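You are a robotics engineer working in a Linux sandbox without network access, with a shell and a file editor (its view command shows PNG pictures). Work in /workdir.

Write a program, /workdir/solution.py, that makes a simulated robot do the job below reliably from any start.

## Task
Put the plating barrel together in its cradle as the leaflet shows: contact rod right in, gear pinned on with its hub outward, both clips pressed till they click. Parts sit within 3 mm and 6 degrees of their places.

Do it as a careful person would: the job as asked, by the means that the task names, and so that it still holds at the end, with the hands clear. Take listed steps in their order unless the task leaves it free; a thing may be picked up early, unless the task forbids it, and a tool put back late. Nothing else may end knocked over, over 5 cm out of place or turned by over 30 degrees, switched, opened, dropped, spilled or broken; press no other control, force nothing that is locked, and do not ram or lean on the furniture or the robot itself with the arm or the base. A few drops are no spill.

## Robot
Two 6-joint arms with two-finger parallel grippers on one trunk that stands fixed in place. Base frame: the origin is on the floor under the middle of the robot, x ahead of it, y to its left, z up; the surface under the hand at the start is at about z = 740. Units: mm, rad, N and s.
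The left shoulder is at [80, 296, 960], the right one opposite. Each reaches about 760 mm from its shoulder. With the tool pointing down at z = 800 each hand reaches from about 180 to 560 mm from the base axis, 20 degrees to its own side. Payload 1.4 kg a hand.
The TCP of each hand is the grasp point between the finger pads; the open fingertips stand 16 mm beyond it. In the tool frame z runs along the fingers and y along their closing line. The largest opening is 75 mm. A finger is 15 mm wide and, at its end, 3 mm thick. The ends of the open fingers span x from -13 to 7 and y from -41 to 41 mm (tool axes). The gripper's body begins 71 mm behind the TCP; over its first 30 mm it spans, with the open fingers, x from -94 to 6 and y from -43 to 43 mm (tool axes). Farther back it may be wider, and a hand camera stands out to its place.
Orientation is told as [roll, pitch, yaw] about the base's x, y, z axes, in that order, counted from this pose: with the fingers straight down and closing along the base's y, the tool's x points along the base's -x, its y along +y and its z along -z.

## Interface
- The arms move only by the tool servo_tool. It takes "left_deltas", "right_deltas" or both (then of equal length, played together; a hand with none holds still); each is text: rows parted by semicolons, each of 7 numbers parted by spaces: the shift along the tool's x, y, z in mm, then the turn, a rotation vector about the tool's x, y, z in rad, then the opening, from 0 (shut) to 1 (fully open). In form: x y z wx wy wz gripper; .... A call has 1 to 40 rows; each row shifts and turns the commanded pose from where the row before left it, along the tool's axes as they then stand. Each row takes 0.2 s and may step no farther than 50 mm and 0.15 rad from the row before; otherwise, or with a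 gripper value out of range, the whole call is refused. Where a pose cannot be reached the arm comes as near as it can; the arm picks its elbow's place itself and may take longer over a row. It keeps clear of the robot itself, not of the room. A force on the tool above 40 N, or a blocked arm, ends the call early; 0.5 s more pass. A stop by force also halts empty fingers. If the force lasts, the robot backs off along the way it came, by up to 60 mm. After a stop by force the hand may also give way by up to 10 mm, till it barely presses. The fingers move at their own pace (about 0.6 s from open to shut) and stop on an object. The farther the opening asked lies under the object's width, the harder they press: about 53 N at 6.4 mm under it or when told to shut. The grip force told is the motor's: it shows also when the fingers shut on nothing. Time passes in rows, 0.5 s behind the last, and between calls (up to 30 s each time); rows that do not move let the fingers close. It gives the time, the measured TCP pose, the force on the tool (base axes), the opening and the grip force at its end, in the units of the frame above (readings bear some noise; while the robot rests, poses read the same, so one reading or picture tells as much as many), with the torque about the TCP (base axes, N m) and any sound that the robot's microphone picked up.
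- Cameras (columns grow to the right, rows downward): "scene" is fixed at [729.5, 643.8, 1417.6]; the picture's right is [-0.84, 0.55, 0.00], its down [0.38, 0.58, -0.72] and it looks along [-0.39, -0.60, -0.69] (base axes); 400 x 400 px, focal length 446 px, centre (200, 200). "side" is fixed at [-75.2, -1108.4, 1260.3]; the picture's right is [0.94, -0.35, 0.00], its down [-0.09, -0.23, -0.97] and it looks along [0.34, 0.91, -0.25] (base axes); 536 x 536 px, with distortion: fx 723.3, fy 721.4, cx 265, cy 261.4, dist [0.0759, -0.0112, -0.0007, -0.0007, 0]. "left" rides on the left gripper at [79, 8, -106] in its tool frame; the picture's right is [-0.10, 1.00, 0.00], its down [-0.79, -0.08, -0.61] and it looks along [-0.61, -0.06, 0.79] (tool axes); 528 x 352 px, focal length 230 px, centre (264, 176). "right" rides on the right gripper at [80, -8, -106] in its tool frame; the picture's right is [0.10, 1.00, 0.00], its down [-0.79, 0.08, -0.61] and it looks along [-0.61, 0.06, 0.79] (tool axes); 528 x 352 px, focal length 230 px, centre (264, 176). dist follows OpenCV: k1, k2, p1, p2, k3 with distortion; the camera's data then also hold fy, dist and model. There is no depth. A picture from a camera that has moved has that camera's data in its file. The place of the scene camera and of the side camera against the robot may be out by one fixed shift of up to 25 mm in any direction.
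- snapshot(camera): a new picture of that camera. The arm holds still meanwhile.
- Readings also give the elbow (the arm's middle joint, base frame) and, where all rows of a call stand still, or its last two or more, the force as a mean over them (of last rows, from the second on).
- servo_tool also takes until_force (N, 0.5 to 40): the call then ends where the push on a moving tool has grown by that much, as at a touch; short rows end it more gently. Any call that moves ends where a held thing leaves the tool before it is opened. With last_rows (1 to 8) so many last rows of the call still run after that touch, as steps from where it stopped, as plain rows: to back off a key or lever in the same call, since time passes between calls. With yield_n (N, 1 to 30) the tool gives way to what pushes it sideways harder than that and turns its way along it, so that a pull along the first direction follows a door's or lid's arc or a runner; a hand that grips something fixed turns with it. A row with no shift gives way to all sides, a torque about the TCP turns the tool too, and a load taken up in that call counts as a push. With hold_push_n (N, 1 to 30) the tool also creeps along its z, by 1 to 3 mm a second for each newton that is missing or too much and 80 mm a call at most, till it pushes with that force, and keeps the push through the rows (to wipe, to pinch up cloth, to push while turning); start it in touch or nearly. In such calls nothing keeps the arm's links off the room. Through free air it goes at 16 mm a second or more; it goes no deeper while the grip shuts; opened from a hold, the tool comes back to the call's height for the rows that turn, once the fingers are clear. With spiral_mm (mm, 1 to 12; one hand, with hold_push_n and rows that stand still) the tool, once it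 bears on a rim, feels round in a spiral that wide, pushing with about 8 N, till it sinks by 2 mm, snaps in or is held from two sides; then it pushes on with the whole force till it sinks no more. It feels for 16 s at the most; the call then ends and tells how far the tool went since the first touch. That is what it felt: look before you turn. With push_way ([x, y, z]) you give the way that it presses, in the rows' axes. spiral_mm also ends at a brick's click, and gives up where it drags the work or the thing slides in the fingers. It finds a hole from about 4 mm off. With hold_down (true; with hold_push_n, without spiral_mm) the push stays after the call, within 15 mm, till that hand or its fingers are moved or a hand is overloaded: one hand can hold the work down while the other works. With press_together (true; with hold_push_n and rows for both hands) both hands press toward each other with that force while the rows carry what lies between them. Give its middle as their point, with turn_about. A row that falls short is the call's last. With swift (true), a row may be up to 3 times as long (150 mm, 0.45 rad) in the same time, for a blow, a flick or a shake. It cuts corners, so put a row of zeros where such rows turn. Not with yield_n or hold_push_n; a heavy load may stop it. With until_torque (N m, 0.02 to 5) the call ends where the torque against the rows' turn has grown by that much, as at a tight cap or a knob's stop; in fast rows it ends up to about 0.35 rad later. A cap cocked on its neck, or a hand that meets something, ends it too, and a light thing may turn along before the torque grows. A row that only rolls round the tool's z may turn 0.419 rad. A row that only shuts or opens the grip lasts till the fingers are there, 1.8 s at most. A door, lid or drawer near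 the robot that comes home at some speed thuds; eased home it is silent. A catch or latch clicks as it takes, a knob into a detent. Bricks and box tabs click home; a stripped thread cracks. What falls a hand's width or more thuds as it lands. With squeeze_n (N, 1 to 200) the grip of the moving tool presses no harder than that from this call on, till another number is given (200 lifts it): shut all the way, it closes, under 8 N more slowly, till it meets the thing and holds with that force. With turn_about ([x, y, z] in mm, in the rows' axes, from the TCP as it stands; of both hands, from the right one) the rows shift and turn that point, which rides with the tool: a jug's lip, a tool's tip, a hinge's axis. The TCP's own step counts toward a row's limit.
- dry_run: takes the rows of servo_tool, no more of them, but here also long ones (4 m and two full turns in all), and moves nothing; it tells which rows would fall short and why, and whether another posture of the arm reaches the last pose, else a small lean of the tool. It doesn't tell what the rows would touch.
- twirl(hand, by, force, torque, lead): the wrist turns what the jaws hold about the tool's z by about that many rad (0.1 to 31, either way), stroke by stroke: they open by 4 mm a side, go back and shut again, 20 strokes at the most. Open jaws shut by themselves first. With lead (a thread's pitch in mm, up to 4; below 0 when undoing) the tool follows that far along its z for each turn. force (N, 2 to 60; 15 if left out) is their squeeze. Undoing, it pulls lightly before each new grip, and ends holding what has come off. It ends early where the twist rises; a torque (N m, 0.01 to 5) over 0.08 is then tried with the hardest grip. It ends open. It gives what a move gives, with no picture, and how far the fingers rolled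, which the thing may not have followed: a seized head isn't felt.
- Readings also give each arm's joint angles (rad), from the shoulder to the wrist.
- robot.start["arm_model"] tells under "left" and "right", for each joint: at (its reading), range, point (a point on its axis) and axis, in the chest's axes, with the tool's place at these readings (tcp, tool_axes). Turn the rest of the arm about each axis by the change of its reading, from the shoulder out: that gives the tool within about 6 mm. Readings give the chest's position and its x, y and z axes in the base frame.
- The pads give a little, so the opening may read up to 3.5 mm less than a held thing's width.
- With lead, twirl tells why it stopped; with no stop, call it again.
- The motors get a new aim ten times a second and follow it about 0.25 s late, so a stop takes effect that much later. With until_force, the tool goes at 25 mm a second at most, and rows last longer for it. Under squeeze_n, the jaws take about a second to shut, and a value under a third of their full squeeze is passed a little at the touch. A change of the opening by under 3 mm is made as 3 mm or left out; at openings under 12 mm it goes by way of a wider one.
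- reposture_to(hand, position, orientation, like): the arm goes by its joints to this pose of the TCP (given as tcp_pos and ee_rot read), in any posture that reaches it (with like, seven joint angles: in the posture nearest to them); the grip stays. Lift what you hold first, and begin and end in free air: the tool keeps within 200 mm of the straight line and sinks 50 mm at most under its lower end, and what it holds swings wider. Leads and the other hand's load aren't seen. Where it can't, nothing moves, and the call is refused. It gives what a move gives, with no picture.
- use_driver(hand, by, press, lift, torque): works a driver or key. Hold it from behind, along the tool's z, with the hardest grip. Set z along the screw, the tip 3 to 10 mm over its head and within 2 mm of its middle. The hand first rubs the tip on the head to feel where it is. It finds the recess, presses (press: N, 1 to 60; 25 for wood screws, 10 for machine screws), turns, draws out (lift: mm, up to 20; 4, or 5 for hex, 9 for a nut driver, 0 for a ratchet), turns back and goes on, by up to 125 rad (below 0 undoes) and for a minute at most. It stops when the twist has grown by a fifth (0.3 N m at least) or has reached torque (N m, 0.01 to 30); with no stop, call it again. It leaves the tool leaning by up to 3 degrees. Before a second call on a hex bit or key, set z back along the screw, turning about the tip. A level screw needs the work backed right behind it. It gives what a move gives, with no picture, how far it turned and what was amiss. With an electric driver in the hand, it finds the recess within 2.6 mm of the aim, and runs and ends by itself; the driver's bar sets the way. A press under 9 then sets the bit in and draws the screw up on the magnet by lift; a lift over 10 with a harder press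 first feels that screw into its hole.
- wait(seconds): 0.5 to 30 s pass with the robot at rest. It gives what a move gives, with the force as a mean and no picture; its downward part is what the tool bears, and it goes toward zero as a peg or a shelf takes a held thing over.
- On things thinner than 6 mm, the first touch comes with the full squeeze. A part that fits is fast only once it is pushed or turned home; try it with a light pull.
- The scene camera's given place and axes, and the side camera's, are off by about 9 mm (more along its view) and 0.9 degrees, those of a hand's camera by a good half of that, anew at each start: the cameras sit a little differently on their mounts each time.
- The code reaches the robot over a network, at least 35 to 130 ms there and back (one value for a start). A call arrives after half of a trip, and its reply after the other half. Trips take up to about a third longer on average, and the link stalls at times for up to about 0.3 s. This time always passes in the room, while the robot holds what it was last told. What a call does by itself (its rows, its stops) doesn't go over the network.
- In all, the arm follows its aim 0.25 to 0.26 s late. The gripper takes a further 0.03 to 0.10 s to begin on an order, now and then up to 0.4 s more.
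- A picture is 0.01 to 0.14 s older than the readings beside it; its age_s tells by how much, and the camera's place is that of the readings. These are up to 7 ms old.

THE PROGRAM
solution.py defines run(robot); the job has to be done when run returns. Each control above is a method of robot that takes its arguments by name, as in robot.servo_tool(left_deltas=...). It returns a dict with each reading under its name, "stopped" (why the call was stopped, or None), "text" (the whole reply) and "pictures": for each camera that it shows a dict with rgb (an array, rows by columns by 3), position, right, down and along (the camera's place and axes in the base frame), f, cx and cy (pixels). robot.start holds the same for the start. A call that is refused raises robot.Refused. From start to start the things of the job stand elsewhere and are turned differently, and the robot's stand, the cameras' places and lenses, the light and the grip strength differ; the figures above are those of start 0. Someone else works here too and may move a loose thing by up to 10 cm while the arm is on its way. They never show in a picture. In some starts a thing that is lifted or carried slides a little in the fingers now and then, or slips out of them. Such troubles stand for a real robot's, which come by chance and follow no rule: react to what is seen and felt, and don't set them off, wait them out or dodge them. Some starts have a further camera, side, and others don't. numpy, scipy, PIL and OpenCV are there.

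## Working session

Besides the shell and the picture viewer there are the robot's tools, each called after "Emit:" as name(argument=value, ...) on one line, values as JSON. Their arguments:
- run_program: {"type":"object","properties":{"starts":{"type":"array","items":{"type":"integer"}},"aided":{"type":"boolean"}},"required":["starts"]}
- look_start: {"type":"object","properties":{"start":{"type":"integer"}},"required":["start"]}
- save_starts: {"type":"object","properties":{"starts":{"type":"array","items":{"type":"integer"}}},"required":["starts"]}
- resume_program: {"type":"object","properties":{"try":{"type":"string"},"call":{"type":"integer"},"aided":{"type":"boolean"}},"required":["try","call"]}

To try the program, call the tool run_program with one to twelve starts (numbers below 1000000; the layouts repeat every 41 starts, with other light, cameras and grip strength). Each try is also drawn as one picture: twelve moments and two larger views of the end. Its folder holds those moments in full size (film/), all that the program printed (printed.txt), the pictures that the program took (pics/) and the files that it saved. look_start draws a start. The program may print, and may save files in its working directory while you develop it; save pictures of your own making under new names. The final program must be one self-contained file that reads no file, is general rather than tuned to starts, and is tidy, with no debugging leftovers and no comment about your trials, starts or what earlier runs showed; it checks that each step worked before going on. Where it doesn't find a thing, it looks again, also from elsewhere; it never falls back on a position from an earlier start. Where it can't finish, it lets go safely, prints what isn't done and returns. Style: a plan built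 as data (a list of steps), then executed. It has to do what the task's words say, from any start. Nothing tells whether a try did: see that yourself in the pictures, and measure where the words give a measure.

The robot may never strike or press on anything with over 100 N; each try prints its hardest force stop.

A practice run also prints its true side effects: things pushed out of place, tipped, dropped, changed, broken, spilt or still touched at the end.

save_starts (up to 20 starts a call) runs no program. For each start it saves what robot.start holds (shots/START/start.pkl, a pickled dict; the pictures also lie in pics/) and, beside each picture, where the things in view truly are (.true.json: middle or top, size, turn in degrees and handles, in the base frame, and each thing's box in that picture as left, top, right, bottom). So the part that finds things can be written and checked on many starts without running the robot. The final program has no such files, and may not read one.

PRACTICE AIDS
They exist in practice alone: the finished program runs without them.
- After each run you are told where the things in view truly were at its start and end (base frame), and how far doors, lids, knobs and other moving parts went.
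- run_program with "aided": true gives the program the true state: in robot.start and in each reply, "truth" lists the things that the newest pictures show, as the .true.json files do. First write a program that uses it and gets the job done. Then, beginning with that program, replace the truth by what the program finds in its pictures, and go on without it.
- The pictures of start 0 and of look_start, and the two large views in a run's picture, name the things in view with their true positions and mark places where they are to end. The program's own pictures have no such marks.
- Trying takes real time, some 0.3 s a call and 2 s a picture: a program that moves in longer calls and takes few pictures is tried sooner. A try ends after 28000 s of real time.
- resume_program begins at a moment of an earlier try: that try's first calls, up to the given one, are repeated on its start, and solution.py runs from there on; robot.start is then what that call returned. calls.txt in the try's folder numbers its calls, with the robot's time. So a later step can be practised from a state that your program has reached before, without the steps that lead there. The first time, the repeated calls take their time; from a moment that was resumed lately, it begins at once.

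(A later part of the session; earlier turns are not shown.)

```bash
cd /workdir; cat src/d_shapes.py src/d_things.py src/e_motion.py
```

```text
# ---------------------------------------------------------------- the shapes of the hand and of the parts

def gripper_shape(side, width):
    """The fingers' edges as the hand's own camera sees them, and the solids that block its sight."""
    shape = Shape(2.5)

    def on(finger, points):
        points = np.array(points, float) * [1, finger, 1] + [0, finger * width / 2, 0]
        return put(twist([1.4, 0, -1.8, 0.0073, -0.0037, 0]), points) * [1, side, 1]

    for finger in (-1, 1):
        shape.path(on(finger, [(5.1, 2.4, 15.8), (6, 6.7, -12), (6.2, 20.1, -44.5)]))
        shape.path(on(finger, [(0, 0.4, 18), (-7.9, 0.6, 18.4), (-19.3, 0.4, 4.9), (-50.2, 2.4, -29.7)]))
        waist = list(corners((6, -34.5), (0.3, 6.7), (-12,)))
        shape.solid(on(finger, waist + list(corners((6, -8), (0, 2.4), (18,)))))
        shape.solid(on(finger, waist + [(6, 25, -53), (-60, 2, -40)] + list(corners((6, -80), (3, 24), (-61,)))))
    shape.solid(on(1, corners((6.4, -45), (-36, 25), (-61.5, -74))))
    shape.solid(corners((0.7, -87), (-45, 45), (-70, -100)))
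    shape.solid(corners((-8, -80), (-36, 36), (-100, -260)))
    for finger, line in ((-1, [(3.7, 26.2, -53.3), (6.1, 24, -60.2)]), (-1, [(3, 24.3, -60.8), (-40, 24.3, -60.7)]),
                         (1, [(4.5, 23.3, -52), (4.1, 23.5, -67)]), (1, [(-3.3, 24.6, -68.1), (-38.7, 24.6, -68.2)]),
                         (1, [(6.3, -30, -63.1), (6.5, -11, -63.3)]), (1, [(2.4, -36.1, -63.7), (1.8, -35.7, -70.4)])):
        shape.path(on(finger, line))
    shape.path(on(1, [(-1.7, -20.3 - width / 2, -69.1), (-1.5, 0.7 - width / 2, -69.4)]))
    return shape


def nominal_mount(side):
    right, along = np.array([-0.0973 * side, 0.9953, 0]), np.array([-0.609, -0.0595 * side, 0.791])
    return frame(np.c_[right, np.cross(along, right), along], (79.5, 7.7 * side, -106.4))


def drum_shape():
    """Origin on the axis, in the middle of the body; the bush points along y."""
    shape = Shape(4.0)
    section = [(-23.1, -40), (23.1, -40), (46.2, 0), (25, 36.7), (25, 52), (-25, 52), (-25, 36.7), (-46.2, 0)]
    for s in (-1, 1):
        flank = [(21, -40), (23.1, -40), (46.2, 0), (25, 36.7), (21, 36.7)]
        shape.solid([(s * x, y, z) for x, z in flank for y in (-73, 73)])
        shape.solid([(x, s * y, z) for x, z in section if z < 50 for y in (65, 73)])
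        shape.box((s * 21, s * 25), (-73, 73), (30, 52), 0)
        shape.box((-25, 25), (s * 65, s * 73), (30, 52), 0)
    shape.box((-23, 23), (-73, 73), (-40, -37), 0)
    ends = [np.array([(x, y, z) for x, z in section]) for y in (-73, 73)]
    for end in ends:
        shape.path(end, shut=True)
    for k, edge in enumerate(zip(*ends)):
        shape.path(edge, 0.3 if k in (3, 6) else 1)
    shape.path([(-21, -65, 52), (21, -65, 52), (21, 65, 52), (-21, 65, 52)], shut=True)
    shape.step = 2.5
    shape.round((0, 73, 0), (0, 95, 0), (11, 11))
    shape.ring((0, 95, 0), EY, 3.5)
    shape.round((0, -73, 0), (0, -85, 0), (11, 11), (0, 0.5), 0.5)
    shape.box((-6, 6), (-119, -85), (-6, 6))
    shape.ring((0, -111.5, 6), EZ, 2.5)
    shape.box((-48, 48), (-84, 84), (-68, -42), 0)
    for y in (-1, 1):
        shape.box((-30, 30), (y * 74, y * 84), (-45, -26), 0)
        for x in (-1, 1):
            shape.box((x * 24, x * 46), (y * 40, y * 64), (-45, -16), 0)
    return shape


def baffle_shape():
    """Origin in the middle of the hole."""
    shape = Shape(3.0)
    shape.box((-20.2, 20.2), (-1.7, 1.7), (-40.4, 40.4))
    for y in (-1.7, 1.7):
        shape.ring((0, y, 0), EY, 6.45)
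    return shape


def rod_shape():
    """Origin where the shaft leaves the head; the head points along y."""
    shape = Shape(3.0)
    shape.round((0, 0, 0), (0, -131, 0), (3, 3), (0.5, 0), 0.7)
    shape.round((0, -131, 0), (0, -137, 0), (3, 1.2), (0, 1))
    shape.soft_box((-9, 9), (0, 30), (-9, 9), 2.2, 2)
    return shape


def gear_shape():
    """Origin in the middle of the flat face; the hub points along z."""
    shape = Shape(2.0)
    shape.round((0, 0, 0), (0, 0, 7.9), (28, 28), (0, 0), 0)
    shape.round((0, 0, 8), (0, 0, 18), (13, 13), (0.5, 1))
    for z in (0, 18):
        shape.path([(-6.4, -6.4, z), (6.4, -6.4, z), (6.4, 6.4, z), (-6.4, 6.4, z)], 2, True)
    for z, weight in ((8, 0.5), (0, 0.25)):
        tooth = [(25, -1.9, z), (29, -0.87, z), (29, 0.87, z), (25, 1.9, z)]
        shape.path(put(spin(2, np.arange(28) * np.pi / 14), tooth).reshape(-1, 3), weight, True)
    return shape


def pin_shape():
    """Origin where the shank leaves the head; the head points along z."""
    shape = Shape(1.5)
    shape.round((0, 0, 0), (0, 0, 19), (6.4, 6.4))
    shape.round((0, 0, 0), (0, 0, -19.3), (1.6, 1.6), (0, 0), 0.9)
    shape.round((0, 0, -19.3), (0, 0, -22.3), (1.6, 0.6), (0, 0.5), 0.9)
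    return shape


RIBS = (-54.5, -35.5, 35.5, 54.5)


def door_shape():
    """Origin in the middle of the plate's underside."""
    shape = Shape(4.0)
    shape.box((-24.8, 24.8), (-72.6, 72.6), (0.3, 4.2))
    shape.box((-5.7, 5.7), (-15.9, 15.9), (4.2, 19.5), 0.5)
    shape.box((-20, 20), (-64, 64), (-6, 0.3), 0.3)
    for y in RIBS:
        shape.box((-21.9, 21.9), (y - 1.4, y + 1.4), (4.2, 6.2), 0.8)
    return shape


def clip_shape():
    """Origin in the middle of the bridge's underside."""
    shape = Shape(2.0)
    shape.box((-28.6, 28.6), (-6.9, 6.9), (0, 3.8))
    shape.box((-7.9, 7.9), (-6.8, 6.8), (3.8, 17.4))
    leg = [(28.7, 0), (28.7, -13.4), (27.1, -13.4), (25.3, -9.9), (25.3, 0)]
    for s in (-1, 1):
        shape.prism(*([(s * x, y, z) for x, z in leg] for y in (-6.9, 6.9)))
    return shape


def blocks(*boxes):
    shape = Shape(4.0)
    for box in boxes:
        shape.box(*box, 0)
    return shape


def leaflet_shape():
    """Origin on the table, in the middle of the lower edge; the board leans back along x."""
    shape = Shape(8.0)
    face = [(0, -210, 2), (0, 210, 2), (185, 210, 265), (185, -210, 265)]
    shape.path(face, shut=True)
    shape.solid(face + list(corners((0, 200), (-210, 210), (0,))) + [(200, y, 265) for y in (-210, 210)])
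    return shape


# ---------------------------------------------------------------- the parts and the plan

TABLE = 740.0
LIFT = 42.0
DRUM, LEAFLET = drum_shape(), leaflet_shape()
JIG = blocks(((84, 116), (-216, -184), (-68, -41)), ((-74, 74), (-13, 13), (-68, -60)))  # pin stand, cradle's lugs
PAD_SPOTS = ((-2, 4), (-1, 8), (2, 11), (-3, 11), (3, 13.5), (-3, 13.5), (4.5, 14.3), (6, 15.5))


@dataclass(eq=False)
class Pinch:
    """A way to take a part between the pads, told in the part's frame."""

    point: tuple
    closing: np.ndarray
    way: np.ndarray        # where the fingers point when the hand is upright
    width: float
    leans: tuple = (12,)   # the best leans of the hand toward its camera's side, in degrees
    cost: float = 0.0
    short: float = 0.0     # how far before the seat the fingers have to let go; infinite if it won't do for seating


class Kind:
    """A kind of part.

    paint: for each tint, the solids that show it; it is sought by the first. turns: the turns that leave it as it is.
    rests: how it can lie on the table, the usual way first. holder: what it stands in when it rests that way.
    twins: moves after which it looks much the same, but isn't.
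    tip: the point that enters first. heel: (point, opening) where fingertips can push it home.
    plain: whether the camera of the hand that holds it shows well enough how it stands to the drum.
    """

    def __init__(self, name, shape, paint, turns, rests, pinches, tip, heel, holder=None, twins=(), plain=True):
        self.name, self.shape, self.tints, self.turns, self.rests = name, shape, list(paint), turns, rests
        self.tip, self.heel, self.holder, self.twins, self.plain = np.array(tip, float), heel, holder, twins, plain
        draw = np.random.default_rng(0).dirichlet
        inside = [draw([0.6 / len(hull) ** 0.5] * len(hull), 300) @ hull for hull in shape.hulls]
        self.size = np.ptp(np.vstack(shape.hulls), axis=0).max()
        self.middle = (np.vstack(shape.hulls).min(0) + np.vstack(shape.hulls).max(0)) / 2
        marks = [spread_out(np.vstack([0.85 * inside[k] + 0.15 * shape.hulls[k].mean(0) for k in solids]), 30 // len(paint))
                 for solids in paint.values()]
        self.marks, self.anchor = np.vstack(marks), marks[0].mean(0)
        self.balls = np.c_[spread_out(np.vstack(shape.hulls + inside), 40), np.full(40, 2.0)]
        rows = []
        for pinch, sign, lean, (x, z) in itertools.product(pinches, (1, -1), range(-84, 85, 6), PAD_SPOTS):
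            upright = frame(np.c_[np.cross(sign * pinch.closing, pinch.way), sign * pinch.closing, pinch.way], pinch.point)
            leaning = min(1.5, *(abs(lean - best) / 25 + 0.3 * rank for rank, best in enumerate(pinch.leans)))
            rows.append((upright @ spin(1, -lean * DEG) @ shift(-x, 0, -z), pinch.width, pinch.short,
                         pinch.cost + leaning + z / 10 + abs(x - lean / 12) / 30 + max(0, z - 13.5) / 2))
        grips, widths, shorts, costs = map(np.array, zip(*rows))
        near, free = [(shape, HERE, 0)] + [(holder, HERE, 2)] * bool(holder), np.zeros(len(grips), bool)
        openings = widths + np.where(np.isinf(shorts), 5.5, 1.5)
        for opening in set(openings):
            balls, some = hand_balls(opening), openings == opening
            balls = np.vstack([balls] + [balls[balls[:, 2] > 0] - [0, 0, back, 0] for back in (2, 4)])
            free[some] = clearance_at(grips[some], balls, near, 1.0) > 0.1
        self.grips, self.widths, self.shorts, self.costs = grips[free], widths[free], shorts[free], costs[free]


def turns_about(axis, n):
    return spin(axis, np.arange(n) * 2 * np.pi / n)


BAFFLE = Kind(
    "baffle", baffle_shape(), {"blue": [0]}, turns_about(2, 2),
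    rests=[shift(0, 0, 45.5), shift(0, 0, 2) @ spin(0, 90 * DEG)],
    pinches=[Pinch((0, 0, 33), EY, -EZ, 3.5), Pinch((0, 0, 33), EY, -EZ, 3.5, (36,), cost=0.6, short=16),
             Pinch((0, 0, 35), EX, -EZ, 41, cost=0.9, short=24)],
    tip=(0, 0, -40.4), heel=((0, 0, 40.4), 0), plain=False,
    holder=blocks(((-27, 27), (3, 16), (-45.5, -17)), ((-27, 27), (-16, -3), (-45.5, -17))))
ROD = Kind(
    "contact rod", rod_shape(), {"yellow": [0], "grey": [2]}, turns_about(1, 4),
    rests=[shift(0, 0, 15), shift(0, 0, 9) @ spin(0, 3 * DEG)],
    pinches=[Pinch((0, 16, 1.5), EX, -EZ, 18, (30,))] + [
        Pinch((0, -20, 0), roll[:3, 0], -roll[:3, 2], 6, (24,), cost=0.8, short=42)
        for roll in spin(1, np.array([-36, -26, -14, 14, 26, 36]) * DEG)],
    tip=(0, -137, 0), heel=((0, 30, 0), 0), plain=False,
    holder=blocks(((-13, 13), (-113, 27), (-15, -9)), ((-13, 13), (-96, -86), (-9, -3))))
GEAR = Kind(
    "gear", gear_shape(), {"yellow": [0, 1]}, turns_about(2, 4),
    rests=[HERE, shift(0, 0, 18) @ spin(0, np.pi)],
    pinches=[Pinch((0, 0, 14), turn[:3, 0], -EZ, 26, (40, -33)) for turn in turns_about(2, 24)[:12]],
    tip=(0, 0, 0), heel=((0, 0, 18), 16), twins=turns_about(2, 28)[1:7])
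PIN = Kind(
    "pin", pin_shape(), {"green": [0]}, turns_about(2, 24),
    rests=[shift(0, 0, 6.4) @ spin(1, 90 * DEG)],
    pinches=[Pinch((0, 0, 11), EY, EX, 13, (33,)), Pinch((0, 0, -1.6), EZ, EX, 41.3, cost=0.5, short=np.inf)] + [
        Pinch((0, 0, z), spin(0, sign * skew * DEG)[:3, 1], EX, width, cost=cost, short=np.inf) for sign in (1, -1)
        for z, skew, width, cost in ((10, 20, 19, 0.6), (10, 40, 23, 0.9), (-1, 68, 42, 1.2), (-13, 14, 5, 1), (-16.5, 34, 7, 1.2))],
    tip=(0, 0, -22.3), heel=((0, 0, 19), 0), twins=[about((0, 0, 9.5), spin(0, np.pi))])
DOOR = Kind(
    "door", door_shape(), {"cream": [0], "red": [3, 4, 5, 6]}, turns_about(2, 2),
    rests=[shift(0, 0, 6), shift(0, 0, 16.5) @ spin(1, 140 * DEG)],
    pinches=[Pinch((0, 0, 13), EX, -EZ, 12), Pinch((0, 0, 13), EY, -EZ, 32, cost=0.4)] + [
        Pinch((0, y, 2), EX, -EZ, 50, cost=0.8, short=np.inf) for y in (-48, 48)],
    tip=(0, 0, -6), heel=((0, 0, 20), 0), plain=False)
CLIP = Kind(
    "clip", clip_shape(), {"red": [0, 1, 2, 3]}, turns_about(2, 2),
    rests=[shift(0, 0, 13.4), shift(0, 0, 7) @ spin(0, 90 * DEG), shift(0, 0, 17.5) @ spin(0, np.pi)],
    pinches=[Pinch((0, 0, 11), EX, -EZ, 16), Pinch((0, 0, 16.5), EY, -EZ, 14, cost=0.6)],
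    tip=(0, 0, -13.4), heel=((0, 0, 17.5), 0))
KINDS = (GEAR, BAFFLE, DOOR, ROD, PIN, CLIP)


@dataclass(eq=False)
class Step:
    """One part to be put in. Seat and way are told in the drum's frame, depths back from the seat."""

    name: str
    kind: Kind
    seat: np.ndarray
    way: np.ndarray
    entry: float           # the depth at which the tip meets the mouth
    plays: tuple           # how far apart the tries lie, along x and across it, in feeling for the mouth and behind it
    force: float           # the push that it gets at the seat
    view: tuple = None     # from where its depth is seen best, to either side
    throat: float = 5.0    # how far behind the mouth it is surely guided
    slotted: bool = False  # it runs in a narrow slot, and could also go down beside it
    ajar: tuple = ()       # moves from the seat to where it may come to rest beside it
    clicks: bool = False   # it is home when it is heard to click


PLAN = [
    Step("baffle into its slot", BAFFLE, shift(0, 0, 3.5), -EZ, 88.9, ((1.5, 0), (1.4, 2.4)), 4, (0, 0.6, 0.8),
         throat=18, slotted=True),
    Step("contact rod right in", ROD, shift(0, 96, 0), -EY, 136, ((2.8, 2.8),) * 2, 9, (0.6, 0.1, 0.8)),
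    Step("gear onto the shaft, hub outward", GEAR, shift(0, -85, 0) @ spin(0, 90 * DEG), EY, 34, ((1.4, 1.4),) * 2, 7,
         (0.5, 0.35, 0.8)),
    Step("pin through the shaft", PIN, shift(0, -111.5, 6), -EZ, 22.3, ((2.4, 2.4),) * 2, 4, (0.65, 0.45, 0.6)),
    Step("door onto the collar", DOOR, shift(0, 0, 52), -EZ, 6, ((1.5, 1.5),) * 2, 5, (0.75, 0.2, 0.6),
         ajar=[turn @ twist(move) @ turn for turn in DOOR.turns for move in (
             (0, 4, 3, 0.044, 0, 0), (0, 7, 3, 0.044, 0, 0), (3.5, 0, 3, 0, -0.13, 0), (3.5, 4, 6, 0, 0, 0), (3.5, -4, 6, 0, 0, 0))]),
    Step("clip at the gear's end", CLIP, shift(0, -45, 57), -EZ, 12.4, ((1.6, 0), (0, 1.4)), 23, clicks=True),
    Step("clip at the rod's end", CLIP, shift(0, 45, 57), -EZ, 12.4, ((1.6, 0), (0, 1.4)), 23, clicks=True),
]


@dataclass(eq=False)
class Thing:
    """One part in the room, as it was last seen."""

    kind: Kind
    pose: np.ndarray = None
    trust: float = 0.0
    state: str = "loose"   # or "held", or "placed"
    sight: object = None
    moved: bool = False
    upset: bool = False    # it may no longer rest in the usual way
    detours: int = 0
    shunned: np.ndarray = 0.0    # counts against the grips that have been tried on it
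    lift: float = LIFT     # the height from which it is approached, and to which it is lifted

    @property
    def middle(self):
        return put(self.pose, self.kind.middle)


# ---------------------------------------------------------------- moving

class Trouble(Exception):
    """A move or a step did not come off."""


class NoWay(Trouble):
    """A move was not begun, or the arm could not go all the way."""


TROUBLES = (Trouble, ValueError, IndexError)    # the last two arise where a search leaves nothing to choose from


def ease(n):
    """Fractions of a way, for n rows that start and end softly."""
    t = np.arange(1, n + 1) / n
    return t * t * (3 - 2 * t)


def thread(stations, fractions):
    """Postures along a way of straight pieces in joint space."""
    stations = np.array(stations)
    lengths = np.linalg.norm(np.diff(stations, axis=0) * [3, 3, 2.5, 1.5, 1.3, 1], axis=1) + 1e-9
    ends = np.r_[0, np.cumsum(lengths)]
    return np.stack([np.interp(fractions * ends[-1], ends, column) for column in stations.T], -1)


class Mover:
    """Moves the arms between the obstacles that are known."""

    ELBOW_ROOM = 18.0    # the robot itself keeps its limbs farther from the other arm than their size asks for

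    def __init__(self, robot):
        self.robot = robot
        self.arms = {hand: Arm(hand, robot.start) for hand in HANDS}
        self.random = np.random.default_rng(0)
        self.things = [Thing(step.kind) for step in PLAN]
        self.fixtures = {"robot": (blocks(((-70, 175), (-440, 440), (790, 850)), ((-110, 10), (-60, 60), (790, 1700))), HERE)}
        self.clicked = False

    def other(self, arm):
        return self.arms["right" if arm.hand == "left" else "left"]

    def obstacles(self, but=()):
        fixed = [(shape, pose, 0) for name, (shape, pose) in self.fixtures.items() if name not in but]
        return fixed + [(thing.kind.shape, thing.pose, 3 * (thing.state == "loose")) for thing in self.things
                        if thing.pose is not None and thing.state != "held" and thing not in but]

    def room(self, arm, postures, width, load=None, but=(), alone=False, daring=0):
        """How far the arm stays from everything. Only the fingers and their load may come down to the table.

        daring is how much of the margin that is built into the arm's balls may be given up.
        """
        middles, radii = arm.balls(postures, width, load)
        least = clearance(middles, radii - np.minimum(daring, 0.6 * radii), self.obstacles(but))
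        if "table" not in but:
            least = np.minimum(least, (middles[..., 2] - radii - TABLE - 8 * (radii > 6.5)).min(-1))
        if not alone:
            other = self.other(arm)
            centres, sizes = other.balls(other.posture, other.opening, other.load)
            radii, sizes = (each + self.ELBOW_ROOM * (each > 40) for each in (radii, sizes))
            for k in np.flatnonzero((sizes > 15) | (np.arange(len(sizes)) % 9 == 0)):
                distance = np.linalg.norm(middles - centres[k], axis=-1) - radii
                least = np.minimum(least, distance.min(-1) - max(sizes[k], 20))
        return least

    def send(self, arm, poses):
        """Command these poses of the tool, one a row."""
        for first in range(0, len(poses), 40):
            some = poses[first:first + 40]
            rows = np.c_[untwist(inv(np.concatenate([[arm.told], some[:-1]])) @ some), np.full(len(some), arm.opening / 75)]
            text = ";".join(" ".join(f"{value:.6f}" for value in row) for row in rows)
            try:
                reply = self.robot.servo_tool(**{arm.hand + "_deltas": text})
            except self.robot.Refused as refusal:
                raise Trouble(f"the {arm.hand} arm refused a move ({refusal})") from refusal
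            for each in self.arms.values():
                each.read(reply)
            arm.told = some[-1]
            self.clicked |= any(word in str(reply.get("heard")) for word in ("snap", "click"))
            if arm.emptied or reply["stopped"] or "out of reach" in reply["text"]:
                arm.forget_command()
                if arm.emptied:
                    raise Trouble(f"the {arm.thing.kind.name} slipped out of the fingers")
                raise (Trouble if reply["stopped"] else NoWay)(f"the {arm.hand} arm stopped: {reply['stopped'] or 'out of reach'}")

    def follow(self, arm, postures, rest=2):
        poses = shift(arm.trim[:3]) @ chain(arm.base, postures)[-1] @ twist(arm.trim * [0, 0, 0, 1, 1, 1])
        before = np.concatenate([[arm.told], poses[:-1]])
        far, turn = gap(before, poses)
        pieces = np.ceil(np.maximum(far / 44, turn / 0.135) + 1e-9).astype(int)
        self.send(arm, np.concatenate([*map(between, before, poses, pieces)] + [poses[-1:]] * rest))
        arm.aimed = postures[-1]

    def glide(self, arm, tool, pace=10.0, rest=1):
        """Take the tool straight to a pose, by about pace mm a row."""
        start = arm.frames(arm.aimed)[-1]
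        far, turn = gap(start, tool)
        way = start @ twist(np.outer(ease(2 + int(max(far, turn * 250) / pace)), untwist(inv(start) @ tool)))
        postures, reach = arm.reach(way)
        if reach[-1] < 0.012 or reach.min() < 0:
            raise Trouble(f"the {arm.hand} arm cannot reach there")
        self.follow(arm, postures, rest)

    def miss(self, arm, tool, point, free=np.zeros(3), give=np.inf):
        """What the readings miss of a pose at a point of the tool, but for so much give along a free direction."""
        miss = put(tool, point) - put(arm.tool(), point)
        return miss - free * np.clip(miss @ free, -give, give)

    def correct(self, arm, tool, point, miss, slack=0.0):
        """Trim the command by a miss at a point of the tool; the first millimetres of slack are left as they are."""
        now = arm.tool()
        miss = unit(miss) * max(0, np.linalg.norm(miss) - slack)
        turn = untwist(inv(now) @ tool)[3:] * (0 if slack else 0.4)
        limits = np.array([9, 9, 9, 0.04, 0.04, 0.04])
        arm.trim = np.clip(arm.trim + np.r_[0.7 * miss - now[:3, :3] @ np.cross(turn, point), turn], -limits, limits)

    def aim(self, arm, tool, point, tries, *free):
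        """Glide to a pose and work off the joints' lag."""
        self.glide(arm, tool)
        for _ in range(tries):
            miss = self.miss(arm, tool, point, *free)
            if np.linalg.norm(miss) < 0.75:
                break
            self.correct(arm, tool, point, miss)
            self.glide(arm, tool, rest=0)

    def route(self, arm, goal, margin):
        """A way to a posture that keeps the margin wherever its two ends allow."""
        def room(postures):
            return self.room(arm, postures, max(arm.opening, arm.width), arm.load)

        ends = np.array([arm.posture, goal])
        tools = arm.frames(ends)[-1]
        at_ends = np.minimum(room(ends), margin) - 2
        lifted = []
        for end, tool in zip(ends, tools):
            postures, reach = arm.reach(shift(0, 0, np.arange(0, 200, 30)) @ tool)
            lifted.append([end] + [p for p, r in zip(postures[1:], reach[1:]) if r > 0.05])
        for attempt in range(400):
            if attempt < 7:
                via = [some[min(attempt, len(some) - 1)] for some in lifted]
            else:
                first, last = (some[self.random.integers(len(some))] for some in lifted)
                high = [p + self.random.normal(size=6) * min(0.5, 0.004 * attempt) for p in (first, last)]
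                for posture, tuck in zip(high, self.random.uniform(0, min(1, attempt / 60), 2)):
                    posture[1:4] += tuck * (np.array([-0.2, 0.0, -0.8]) - posture[1:4])
                via = [first, *np.clip(high, LOW + 0.08, HIGH - 0.08), last]
            way = [ends[0], *via, goal]
            postures = thread(way, np.linspace(0, 1, 70))
            distance, turn = gap(arm.frames(postures)[-1][:, None], tools)
            allowed = (at_ends + 0.12 * np.maximum(distance, 100 * turn)).min(1).clip(max=margin)
            allowed = np.minimum(allowed, allowed * (1 if attempt < 200 else 0.6))
            if (postures[:, 2] > -1.25).all() and (room(postures) >= allowed - 0.5).all():
                return way
        raise NoWay(f"no free way for the {arm.hand} arm")

    def travel(self, arm, goal, margin=22.0):
        way = self.route(arm, goal, margin)
        poses = chain(arm.base, thread(way, np.linspace(0, 1, 41)))[-1]
        far, turn = gap(poses[:-1], poses[1:])
        arm.trim = np.zeros(6)
        self.follow(arm, thread(way, ease(3 + int(np.maximum(far / 32, turn / 0.11).sum()))))
        far, turn = gap(arm.told, chain(arm.base, arm.posture)[-1])
        if far > 14 or turn > 0.09:
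            arm.forget_command()
            self.follow(arm, goal[None])

    def park(self, arm):
        if np.abs(arm.posture - arm.park).max() > 0.1:
            self.travel(arm, arm.park)

    def grip(self, arm, opening):
        arm.opening = float(np.clip(opening, 0, 75))
        self.send(arm, np.array([arm.told] * 2))
```

```bash
cd /workdir; cat src/f_sight.py src/g_look.py
```

```text
# ---------------------------------------------------------------- looking

BLURS = (2.5, 1.5, 1, 0.7, 0.5)
FAINT, FAIR = 0.1, 0.24    # marks for a part that is worth a closer look, and for one that counts as seen


class Sight:
    """A picture of a hand camera, with the posture in which it was taken.

    Covers are what blocks the camera's sight: (shape, view, growth) each.
    """

    def __init__(self, arm, data):
        self.arm, self.posture, self.width = arm, arm.posture, arm.width
        self.picture = Picture(data)
        self.gripper = gripper_shape(arm.side, arm.width)
        self.drum = None

    @property
    def camera(self):
        return self.arm.frames(self.posture)[-1] @ self.arm.mount

    def covers(self, things=(), grow=1.0):
        """The hand and other things, (shape, pose) each."""
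        back = inv(self.camera)
        return [(self.gripper, inv(self.arm.mount), 1.5)] + [(shape, back @ pose, grow) for shape, pose in things]

    def shows(self, points, covers):
        return self.picture.open_to(put(inv(self.camera), points), covers)

    def distance(self, point):
        return np.linalg.norm(point - self.camera[:3, 3])

    def on_level(self, pixels, height):
        """Where the pixels' rays come down to this height."""
        camera = self.camera
        rays = self.picture.rays(pixels) @ camera[:3, :3].T
        return camera[:3, 3] + rays * ((height - camera[2, 3]) / np.minimum(rays[:, 2:], -1e-3))

    def fit(self, shape, pose, covers, prior, reach, blurs=BLURS, rate=None):
        """Fit a shape that may lie up to reach mm from the pose. The fit's pose is a view."""
        view = inv(self.camera) @ pose
        guesses = [view]
        if reach:
            middle = put(view, bound(np.vstack(shape.hulls))[:3])
            spread = 2.5 if reach > 8 else 1.5
            step = np.linalg.norm(middle) / self.picture.focal * spread
            across = np.arange(-np.ceil(reach / step), np.ceil(reach / step) + 1) * step
            rolls = np.linspace(-1, 1, 5) * reach / 500 if reach > 8 else [0]
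            x, y, z, roll = combos(across, across, (-0.35 * reach, 0, 0.35 * reach), rolls)
            moves = shift(np.c_[x, y, 0 * x] + np.outer(z, unit(middle))) @ about(middle, spin(2, roll))
            guesses += self.picture.search(shape, view, moves, covers, spread, 4)
        return max((Fit(shape, self.picture, covers, guess, view, prior, blurs) for guess in guesses),
                   key=rate or (lambda fit: fit.quality * min(1, fit.amount / 100) ** 0.5))

    def tinted(self, kind, marks):
        """Which of a part's marks, given in the camera's frame, have their tint."""
        groups = np.split(self.picture.project(marks), len(kind.tints), -2)
        return np.concatenate([self.picture.at(self.picture.tinted(tint, self.arm.cast), pixels)
                               for tint, pixels in zip(kind.tints, groups)], -1)

    def paint(self, kind, view, covers):
        """The share of a part's marks that have its tint, and the share of them that is in sight."""
        marks = put(view, kind.marks)
        seen = self.picture.open_to(marks, covers)
        return self.tinted(kind, marks)[seen].sum() / max(1, seen.sum()), seen.mean()

    def rate(self, kind, fit, covers):
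        """How sure the fit of a part is that may be largely hidden."""
        return fit.quality * min(1, 0.4 + self.paint(kind, fit.pose, covers)[0]) * min(1, fit.amount / 25)

    def judge(self, kind, pose, covers, reach=0):
        """Fit a part that rests near the pose; gives how sure that is, and the pose."""
        prior = turned(sure(8, 8, 0.8, 0.012, 0.012, 0.15), shift(-put(pose, kind.middle)) @ pose)
        fit = self.fit(kind.shape, pose, covers, prior, reach, rate=lambda each: self.rate(kind, each, covers)
                       * (1 - 0.2 * np.tanh(gap(self.camera @ each.pose, pose)[0] / 8)))
        paint, seen = self.paint(kind, fit.pose, covers)
        return fit.quality * min(1, 0.25 + paint) * min(1, seen / 0.7) * min(1, fit.amount / 15), self.camera @ fit.pose

    def tell_apart(self, kind, pose, covers):
        """Of a part's pose and those in which it looks much the same, the one that suits the picture best."""
        def merit(mark, pose):
            _, pixels, normals, weights = self.picture.outline(kind.shape, inv(self.camera) @ pose, covers)
            return 0.3 * mark + self.picture.agreement(pixels, normals, weights, 1.5) if len(pixels) else 0

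        judged = [self.judge(kind, pose @ twin, covers) for twin in [HERE, *kind.twins]]
        merits = [merit(*each) for each in judged]
        return pose if max(merits) < merits[0] + 0.01 else judged[np.argmax(merits)][1]

    def leads(self, kind, covers):
        """The pixels of patches that have the kind's tint and might be a part of it."""
        rows, columns = np.nonzero(self.picture.tinted(kind.tints[0], self.arm.cast)[::2, ::2])
        points = self.on_level(2.0 * np.c_[columns, rows], TABLE + put(kind.rests[0], kind.anchor)[2])
        rays = points - self.camera[:3, 3]
        good = (np.linalg.norm(rays, axis=1) < 480) & (unit(rays)[:, 2] < -0.42)
        good[good] = self.shows(points[good], covers)
        rows, columns, points = rows[good], columns[good], points[good]
        mask = np.zeros(self.picture.size[::-1] // 2, np.uint8)
        mask[rows, columns] = 1
        labels = cv2.connectedComponents(cv2.dilate(mask, np.ones((3, 3), np.uint8)))[1][rows, columns]
        found = []
        for label in np.unique(labels):
            some = labels == label
            area = some.sum() * (2 * self.distance(points[some].mean(0)) / self.picture.focal) ** 2
            if some.sum() > 3 and 0.01 < area / kind.size ** 2 < 1.5:
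                found.append(2.0 * np.c_[columns[some], rows[some]])
        return sorted(found, key=len, reverse=True)[:4]

    def explains(self, kind, pose, patch):
        """The share of a patch that a part in this pose would fill."""
        grain = self.distance(pose[:3, 3]) / self.picture.focal
        back = inv(pose) @ self.camera
        return kind.shape.hides(back[:3, 3], put(back, 2000 * self.picture.rays(patch)), 2 * grain).mean()

    def recognise(self, kind, rest, patch, covers):
        """Try a part in every turn around a patch; gives the best judgement."""
        picture, back = self.picture, inv(self.camera)
        anchor = put(rest, kind.anchor)
        spot = self.on_level(patch.mean(0)[None], TABLE + anchor[2])[0]
        grain = self.distance(spot) / picture.focal
        step = max(kind.size / 40, 1.5 * grain)
        spread = 1.5 if step < 2 * grain else 2.5 if step < 3.5 * grain else 4
        across = np.arange(-np.ceil(0.27 * kind.size / step), np.ceil(0.27 * kind.size / step) + 1) * step
        slides = np.c_[tuple(combos(across, across, [0]))]
        moves = (slides @ back[:3, :3].T).astype(np.float32)[:, None]
        alike = ((rest @ kind.turns @ inv(rest))[:, 2, 2] > 0.999).sum()
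        tries = []
        for yaw in np.arange(0, 2 * np.pi / alike, min(0.2, 2.5 * step / kind.size)):
            pose = shift(spot) @ spin(2, yaw) @ shift(-anchor) @ rest
            points, _, normals, weights = picture.outline(kind.shape, back @ pose, covers)
            if len(points) > 10:
                paint = self.tinted(kind, put(back @ pose, kind.marks) + moves).mean(1)
                likely = np.argsort(-paint)[:250]
                few = slice(None, None, 1 + len(points) // 100)
                pixels = picture.project(put(back @ pose, points[few]).astype(np.float32) + moves[likely])
                marks = picture.agreement(pixels, normals[few], weights[few], spread) * (0.25 + paint[likely])
                tries.append((marks.max(), shift(slides[likely[marks.argmax()]]) @ pose))
        tries.sort(key=lambda each: -each[0])
        judged = [self.judge(kind, pose, covers) for _, pose in tries[:8]]
        return max(((mark * min(1, self.explains(kind, pose, patch) / 0.9) ** 2, pose) for mark, pose in judged),
                   key=lambda each: each[0], default=(0, None))


def from_above(steepness):
    return lambda directions: -np.abs(directions[:, 2] - steepness)


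class Looker(Mover):
    """Finds the drum, by it the errors of the arms and of their cameras, and then the loose parts."""

    def __init__(self, robot):
        super().__init__(robot)
        self.sights = [Sight(arm, robot.start["pictures"][hand]) for hand, arm in self.arms.items()]
        self.drum, self.hints = None, []
        unknown = blocks(((200, 1200), (-900, 900), (TABLE, TABLE + 130)))
        unknown.solid([(x, y, z) for x, z in ((510, TABLE), (1200, TABLE), (1200, 1660)) for y in (-900, 900)])
        self.fixtures["unknown"] = (unknown, HERE)

    def snap(self, arm):
        return Sight(arm, self.robot.snapshot(camera=arm.hand)["pictures"][arm.hand])

    def in_the_way(self, but=()):
        """The things that are known well enough to count as covers."""
        fixed = [each for name, each in self.fixtures.items() if name not in ("robot", "unknown", *but)]
        return fixed + [(thing.kind.shape, thing.pose) for thing in self.things
                        if thing.trust > 0.2 and thing.state != "held" and thing not in but]

    def vantages(self, arm, target, distances, margin, count=1500):
        """Free postures in which the hand's camera has the target clear of the fingers, and the camera's poses."""
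        draw = self.random.uniform
        turns = (spin(2, draw(-np.pi, np.pi, count)) @ spin(0, self.random.normal(0, 0.35, count))
                 @ spin(1, draw(-0.9, 0.7, count)) @ DOWN @ arm.mount)
        rays = unit(np.c_[draw(-0.25, 0.25, count), draw(-0.42, -0.2, count), np.ones(count)])
        turns[:, :3, 3] = target
        cameras = turns @ shift(-rays * draw(*distances, (count, 1)))
        postures, reach = arm.reach(cameras @ inv(arm.mount))
        good = (reach > 0.12) & (postures[:, 2] > -1.1)
        good[good] = self.room(arm, postures[good], 75, alone=not self.other(arm).thing) > margin
        return postures[good], cameras[good]

    def take(self, arm):
        """Make way for this arm, unless the other is at work."""
        if not self.other(arm).thing:
            self.park(self.other(arm))

    def look_at(self, target, distances, liking, but=()):
        """Take a picture of the target with a free hand; liking rates the directions from the target to the camera."""
        blockers, choices = self.in_the_way(but), []
        blockers += [(gripper_shape(arm.side, arm.width), arm.tool()) for arm in self.arms.values() if arm.thing]
        for arm in [arm for arm in self.arms.values() if not arm.thing]:
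            postures, cameras = self.vantages(arm, target, distances, 24)
            merits = (liking(unit(cameras[:, :3, 3] - target)) + self.random.normal(0, 0.04, len(cameras))
                      - 0.06 * np.abs(postures - arm.posture).max(1) + 0.1 * arm.side * np.tanh((target[1] - self.drum[1, 3]) / 100))
            choices += [(merits[k], arm, postures[k], cameras[k, :3, 3]) for k in np.argsort(-merits)[:60]]
        unblocked = ((arm, posture) for _, arm, posture, eye in sorted(choices, key=lambda choice: -choice[0])
                     if not any(shape.hides(put(inv(pose), eye), put(inv(pose), target[None]))[0] for shape, pose in blockers))
        for arm, posture in itertools.islice(unblocked, 3):
            self.take(arm)
            arm.opening = 75
            with suppress(NoWay):
                self.travel(arm, posture)
                return self.snap(arm)
        return self.look_at(target, 1.3 * np.array(distances), liking, but) if distances[0] < 250 else None

    # ---- the drum and the arms' errors

    def seat_camera(self, arm):
        """Where the camera sits on the hand, from the fingers in its pictures."""
        pictures = [s.picture for s in self.sights if s.arm is arm and s.width > 74]
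        edges = gripper_shape(arm.side, 75)
        edges.solids = []
        nominal = inv(nominal_mount(arm.side))
        moves = shift(*combos(np.arange(-12, 12.1, 1.5), np.arange(-12, 12.1, 1.5), np.arange(-21, 22, 3)))
        guesses = [inv(arm.mount)] + pictures[-1].search(edges, nominal, moves, keep=2)
        fits = [Fit(edges, pictures, (), guess, nominal, sure(8, 8, 8, 0.008, 0.008, 0.008), BLURS) for guess in guesses]
        arm.mount = inv(max(fits, key=lambda fit: fit.quality).pose)

    def spot_drum(self, sight, places, reach):
        prior = sure(*[reach] * 3, *[reach / 600] * 3)
        fit = max((sight.fit(DRUM, place, sight.covers(), prior, reach, (4, *BLURS)) for place in places),
                  key=lambda fit: fit.quality * min(1, fit.amount / 100))
        if fit.quality > 0.37 and fit.amount > 100:
            sight.drum = fit
        return sight.drum

    def calibrate(self):
        """The drum's place and the arms' errors that best explain all sights of the drum."""
        groups = []
        for arm in self.arms.values():
            seen = [s for s in self.sights if s.arm is arm and s.drum]
            spread = [np.linalg.inv(s.drum.information + sure(*[9] * 3, *[0.05] * 3))
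                      + np.diag(np.square([0.4] * 3 + [0.002] * 3)) for s in seen]
            groups.append((arm, np.array([s.posture for s in seen]), np.array([s.drum.pose for s in seen]), spread))

        def unpack(x):
            return shift(x[36], x[37], TABLE + 68) @ spin(2, x[38]), x[:36].reshape(2, 18) * Arm.DOUBT

        def misses(x):
            drum, errors = unpack(x)
            out = [x[:36]]
            for (arm, postures, views, spread), e in zip(groups, errors):
                if len(views):
                    miss = untwist(inv(arm.frames(postures, e)[-1] @ arm.mount @ views) @ drum)
                    out.append(np.linalg.solve(np.linalg.cholesky(spread), miss[..., None]).ravel())
            return np.concatenate(out)

        guess = np.r_[np.concatenate([arm.errors / Arm.DOUBT for arm in self.arms.values()]), self.drum[:2, 3], 0]
        self.drum, errors = unpack(least_squares(misses, guess, loss="soft_l1", f_scale=2.5, x_scale="jac").x)
        for arm, e in zip(self.arms.values(), errors):
            arm.errors = e
        self.fixtures.update(drum=(DRUM, self.drum), jig=(JIG, self.drum))

    def find_drum(self):
        middle = (490, 50, TABLE + 68)
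        places = shift(*combos((-95, 0, 95), (-100, 0, 100), [0])) @ shift(middle)
        for attempt in range(6):
            arm = self.arms[HANDS[attempt % 2]]
            postures, cameras = self.vantages(arm, middle, (340, 400), 40)
            steep = unit(cameras[:, :3, 3] - middle)[:, 2]
            self.take(arm)
            self.travel(arm, postures[np.argmax(steep - 0.15 * np.abs(postures - arm.posture).max(1))], 40)
            sight = self.snap(arm)
            self.sights.append(sight)
            self.seat_camera(arm)
            if self.spot_drum(sight, places, 60):
                self.drum = sight.camera @ sight.drum.pose
                self.calibrate()
                unknown = blocks(((-300, 600), (-900, 900), (-68, 22)))
                unknown.solid([(x, y, z) for x, z in ((130, -68), (325, 200), (600, 200), (600, -68)) for y in (-330, 330)])
                self.fixtures["unknown"] = (unknown, self.drum)
                return
        raise Trouble("the drum was not found")

    def learn_arm(self, arm, wanted=7):
        """Look at the drum in very different postures."""
        self.take(arm)
        for attempt in range(wanted + 5):
            seen = [s.posture for s in self.sights if s.arm is arm and s.drum]
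            if len(seen) >= wanted:
                break
            margin = 25 if len(seen) > 2 else 45
            postures, _ = self.vantages(arm, self.drum[:3, 3], (210, 330), margin)
            novelty = np.linalg.norm((postures[:, None] - np.array(seen or [arm.posture])) * [3, 2, 2, 1, 1.5, 0.7], axis=2)
            effort = np.abs(postures - arm.posture).max(1)
            self.travel(arm, postures[np.argmax(np.minimum(novelty.min(1), 2.2) * bool(seen) - 0.35 * effort)], margin)
            self.sights.append(self.snap(arm))
            if not seen:
                self.seat_camera(arm)
            if self.spot_drum(self.sights[-1], [self.drum], 20 if len(seen) > 2 else 45):
                self.calibrate()
        if len(seen) < 4:
            raise Trouble(f"the {arm.hand} camera did not show the drum")
        self.seat_camera(arm)
        self.calibrate()
        self.learn_cast(arm)

    def learn_cast(self, arm):
        """The chroma that this camera gives to the lit parts of the drum."""
        points, samples = put(self.drum, np.c_[tuple(combos(range(-21, 22, 7), range(-66, 67, 6), (0, 20, 45)))]), []
        for sight in self.sights:
            if sight.arm is arm and sight.drum:
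                pixels = sight.picture.project(put(inv(sight.camera), points[sight.shows(points, sight.covers())]))
                light = sight.picture.at(sight.picture.rgb, pixels).max(1)
                samples.append(sight.picture.at(sight.picture.chroma, pixels)[(light > np.median(light)) & (light < 245)])
        arm.cast = tuple(np.median(np.vstack(samples), 0))

    def find_leaflet(self):
        """The leaflet is only an obstacle. Without a clear sight of it, all the room behind the drum counts as one."""
        x, y, yaw = combos(np.arange(125, 200, 4), np.arange(-130, 131, 5), np.arange(-5, 6) * DEG)
        poses, marks, total = self.drum @ shift(x, y, -68) @ spin(2, yaw), 0, 0
        for sight in self.sights:
            back = inv(sight.camera)
            points, _, normals, weights = sight.picture.outline(LEAFLET, back @ poses[len(poses) // 2],
                                                                sight.covers(self.in_the_way()))
            if len(points) > 10:
                marks += weights.sum() * sight.picture.agreement(sight.picture.project(put(back @ poses, points)),
                                                                 normals, weights, 2.5)
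                total += weights.sum()
        if np.max(marks) > 0.3 * total:
            self.fixtures["leaflet"] = (LEAFLET, poses[np.argmax(marks)])
        else:
            behind = Shape(8.0)
            behind.solid(put(poses[np.abs(x - 145) < 2], np.vstack(LEAFLET.hulls)).reshape(-1, 3).round())
            self.fixtures["leaflet"] = (behind, HERE)

    # ---- the loose parts

    def on_table(self, point):
        x, y, _ = put(inv(self.drum), point)
        return -200 < x < 400 and -560 < y < 340

    def scan(self, sight, kinds):
        """Bring the places of the loose parts of these kinds up to date from one picture."""
        for kind in kinds:
            things = [thing for thing in self.things if thing.kind is kind and thing.state == "loose"]
            covers = sight.covers(self.in_the_way(things), 2.0) if things else None
            for thing in things:
                if thing.pose is not None and sight.distance(thing.middle) < 330:
                    mark, pose = sight.judge(kind, thing.pose, covers, 5)
                    if mark > FAIR:
                        self.note(thing, sight, mark, pose)
                    elif sight.shows(put(thing.pose, kind.marks), covers).mean() > 0.8:
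                        thing.trust *= 0.4
            for patch in sight.leads(kind, covers) if things else ():
                place = sight.on_level(patch, TABLE + 10).mean(0)
                known = any(thing.sight is sight and sight.explains(kind, thing.pose, patch) > 0.6 for thing in things)
                if known and sight.distance(place) > 250 or not self.on_table(place):
                    continue
                mark, pose = sight.recognise(kind, kind.rests[0], patch, covers)
                for rest in kind.rests[1:] if any(thing.upset for thing in things) else ():
                    other, lying = sight.recognise(kind, rest, patch, covers)
                    if other > 1.15 * mark:
                        mark, pose = other / 1.1, lying
                if mark > FAIR:
                    near = [thing for thing in things if thing.pose is not None
                            and np.linalg.norm(thing.middle - put(pose, kind.middle)) < 0.45 * kind.size]
                    self.note(min(near or things, key=lambda thing: thing.trust), sight, mark, pose, True)
                elif mark > FAINT and not known:
                    self.hints.append((mark, kind, place))

    def note(self, thing, sight, mark, pose, rival=False):
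        trust = mark * min(1, 240 / sight.distance(pose[:3, 3])) ** 0.5
        if trust > thing.trust * (1 if rival or thing.sight is sight else 0.85):
            thing.pose, thing.trust, thing.sight = pose, trust, sight
            kind = thing.kind
            if kind.holder and abs(pose[2, 3] - TABLE - kind.rests[0][2, 3]) < 3.5 and not thing.moved:
                self.fixtures[kind.name + " holder"] = (kind.holder, pose)

    def search(self, missing, near=None, looks=16):
        """Look over the table, first around the place given and by turns at hints, while missing() lists any kinds."""
        spots = put(self.drum, np.c_[tuple(combos(range(-165, 300, 25), range(-480, 320, 25), [-58]))])
        centre, width = (put(self.drum, (0, -50, 0)), (170, 270)) if near is None else (near, (110, 110))
        unseen = 1 / (1 + (((spots - centre)[:, :2] / width) ** 2).sum(1)) ** 2
        unseen[clearance(spots[:, None], 0, [(*self.fixtures[name], 0) for name in ("drum", "leaflet")]) < 8] = 0
        close, visited = np.linalg.norm(spots[:, None] - spots, axis=2) < 110, []
        for look in range(looks):
            if not missing():
                break
            best = np.argmax((close @ unseen) * (unseen > 0.3 * unseen.max()))
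            hints = [(mark, place) for mark, kind, place in self.hints
                     if kind in missing() and all(np.linalg.norm(place - other) > 40 for other in visited)]
            if hints and look % 2 == (near is None):
                visited.append(max(hints, key=lambda hint: hint[0])[1])
                sight = self.look_at(visited[-1], (160, 230), from_above(0.92))
            else:
                sight = self.look_at(spots[best], (220, 300), from_above(0.95))
                unseen[close[best]] *= 0.8 if sight else 0.2
            if sight:
                self.scan(sight, KINDS)
                rays = spots - sight.camera[:3, 3]
                plain = (np.linalg.norm(rays, axis=1) < 380) & (unit(rays)[:, 2] < -0.6)
                unseen[plain & sight.shows(spots, sight.covers(self.in_the_way(), 6))] *= 0.12
        self.hints.clear()

    def survey(self):
        self.find_drum()
        for arm in self.arms.values():
            self.learn_arm(arm)
        self.find_leaflet()
        self.sights.clear()
        self.search(lambda: [thing.kind for thing in self.things if thing.trust < FAIR], looks=10)
        del self.fixtures["unknown"]

    def locate(self, kind):
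        """A loose part of this kind, freshly seen from close by."""
        things = [thing for thing in self.things if thing.kind is kind and thing.state == "loose"]

        def likeliest():
            return max(things, key=lambda thing: thing.trust)

        def missing():
            return [kind] * int(likeliest().trust < 0.15)

        for _ in range(6):
            if missing():
                lost = likeliest()
                lost.upset = True
                self.search(missing, None if lost.pose is None else lost.middle)
            if missing():
                break
            thing, reach = likeliest(), 120 + 0.5 * kind.size
            self.hints.clear()
            sight = self.look_at(thing.middle, (reach, reach + 50), from_above(0.75 if kind is BAFFLE else 0.92), things)
            if sight:
                for each in things:
                    each.trust = min(each.trust, FAIR)
                self.scan(sight, [kind] + [other for other in KINDS if other is not kind])
                if likeliest().sight is sight and likeliest().trust > FAIR:
                    thing = likeliest()
                    thing.pose = sight.tell_apart(kind, thing.pose, sight.covers(self.in_the_way([thing])))
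                    return thing
            thing.trust *= 0.75
        raise Trouble(f"the {kind.name} was not found")
```

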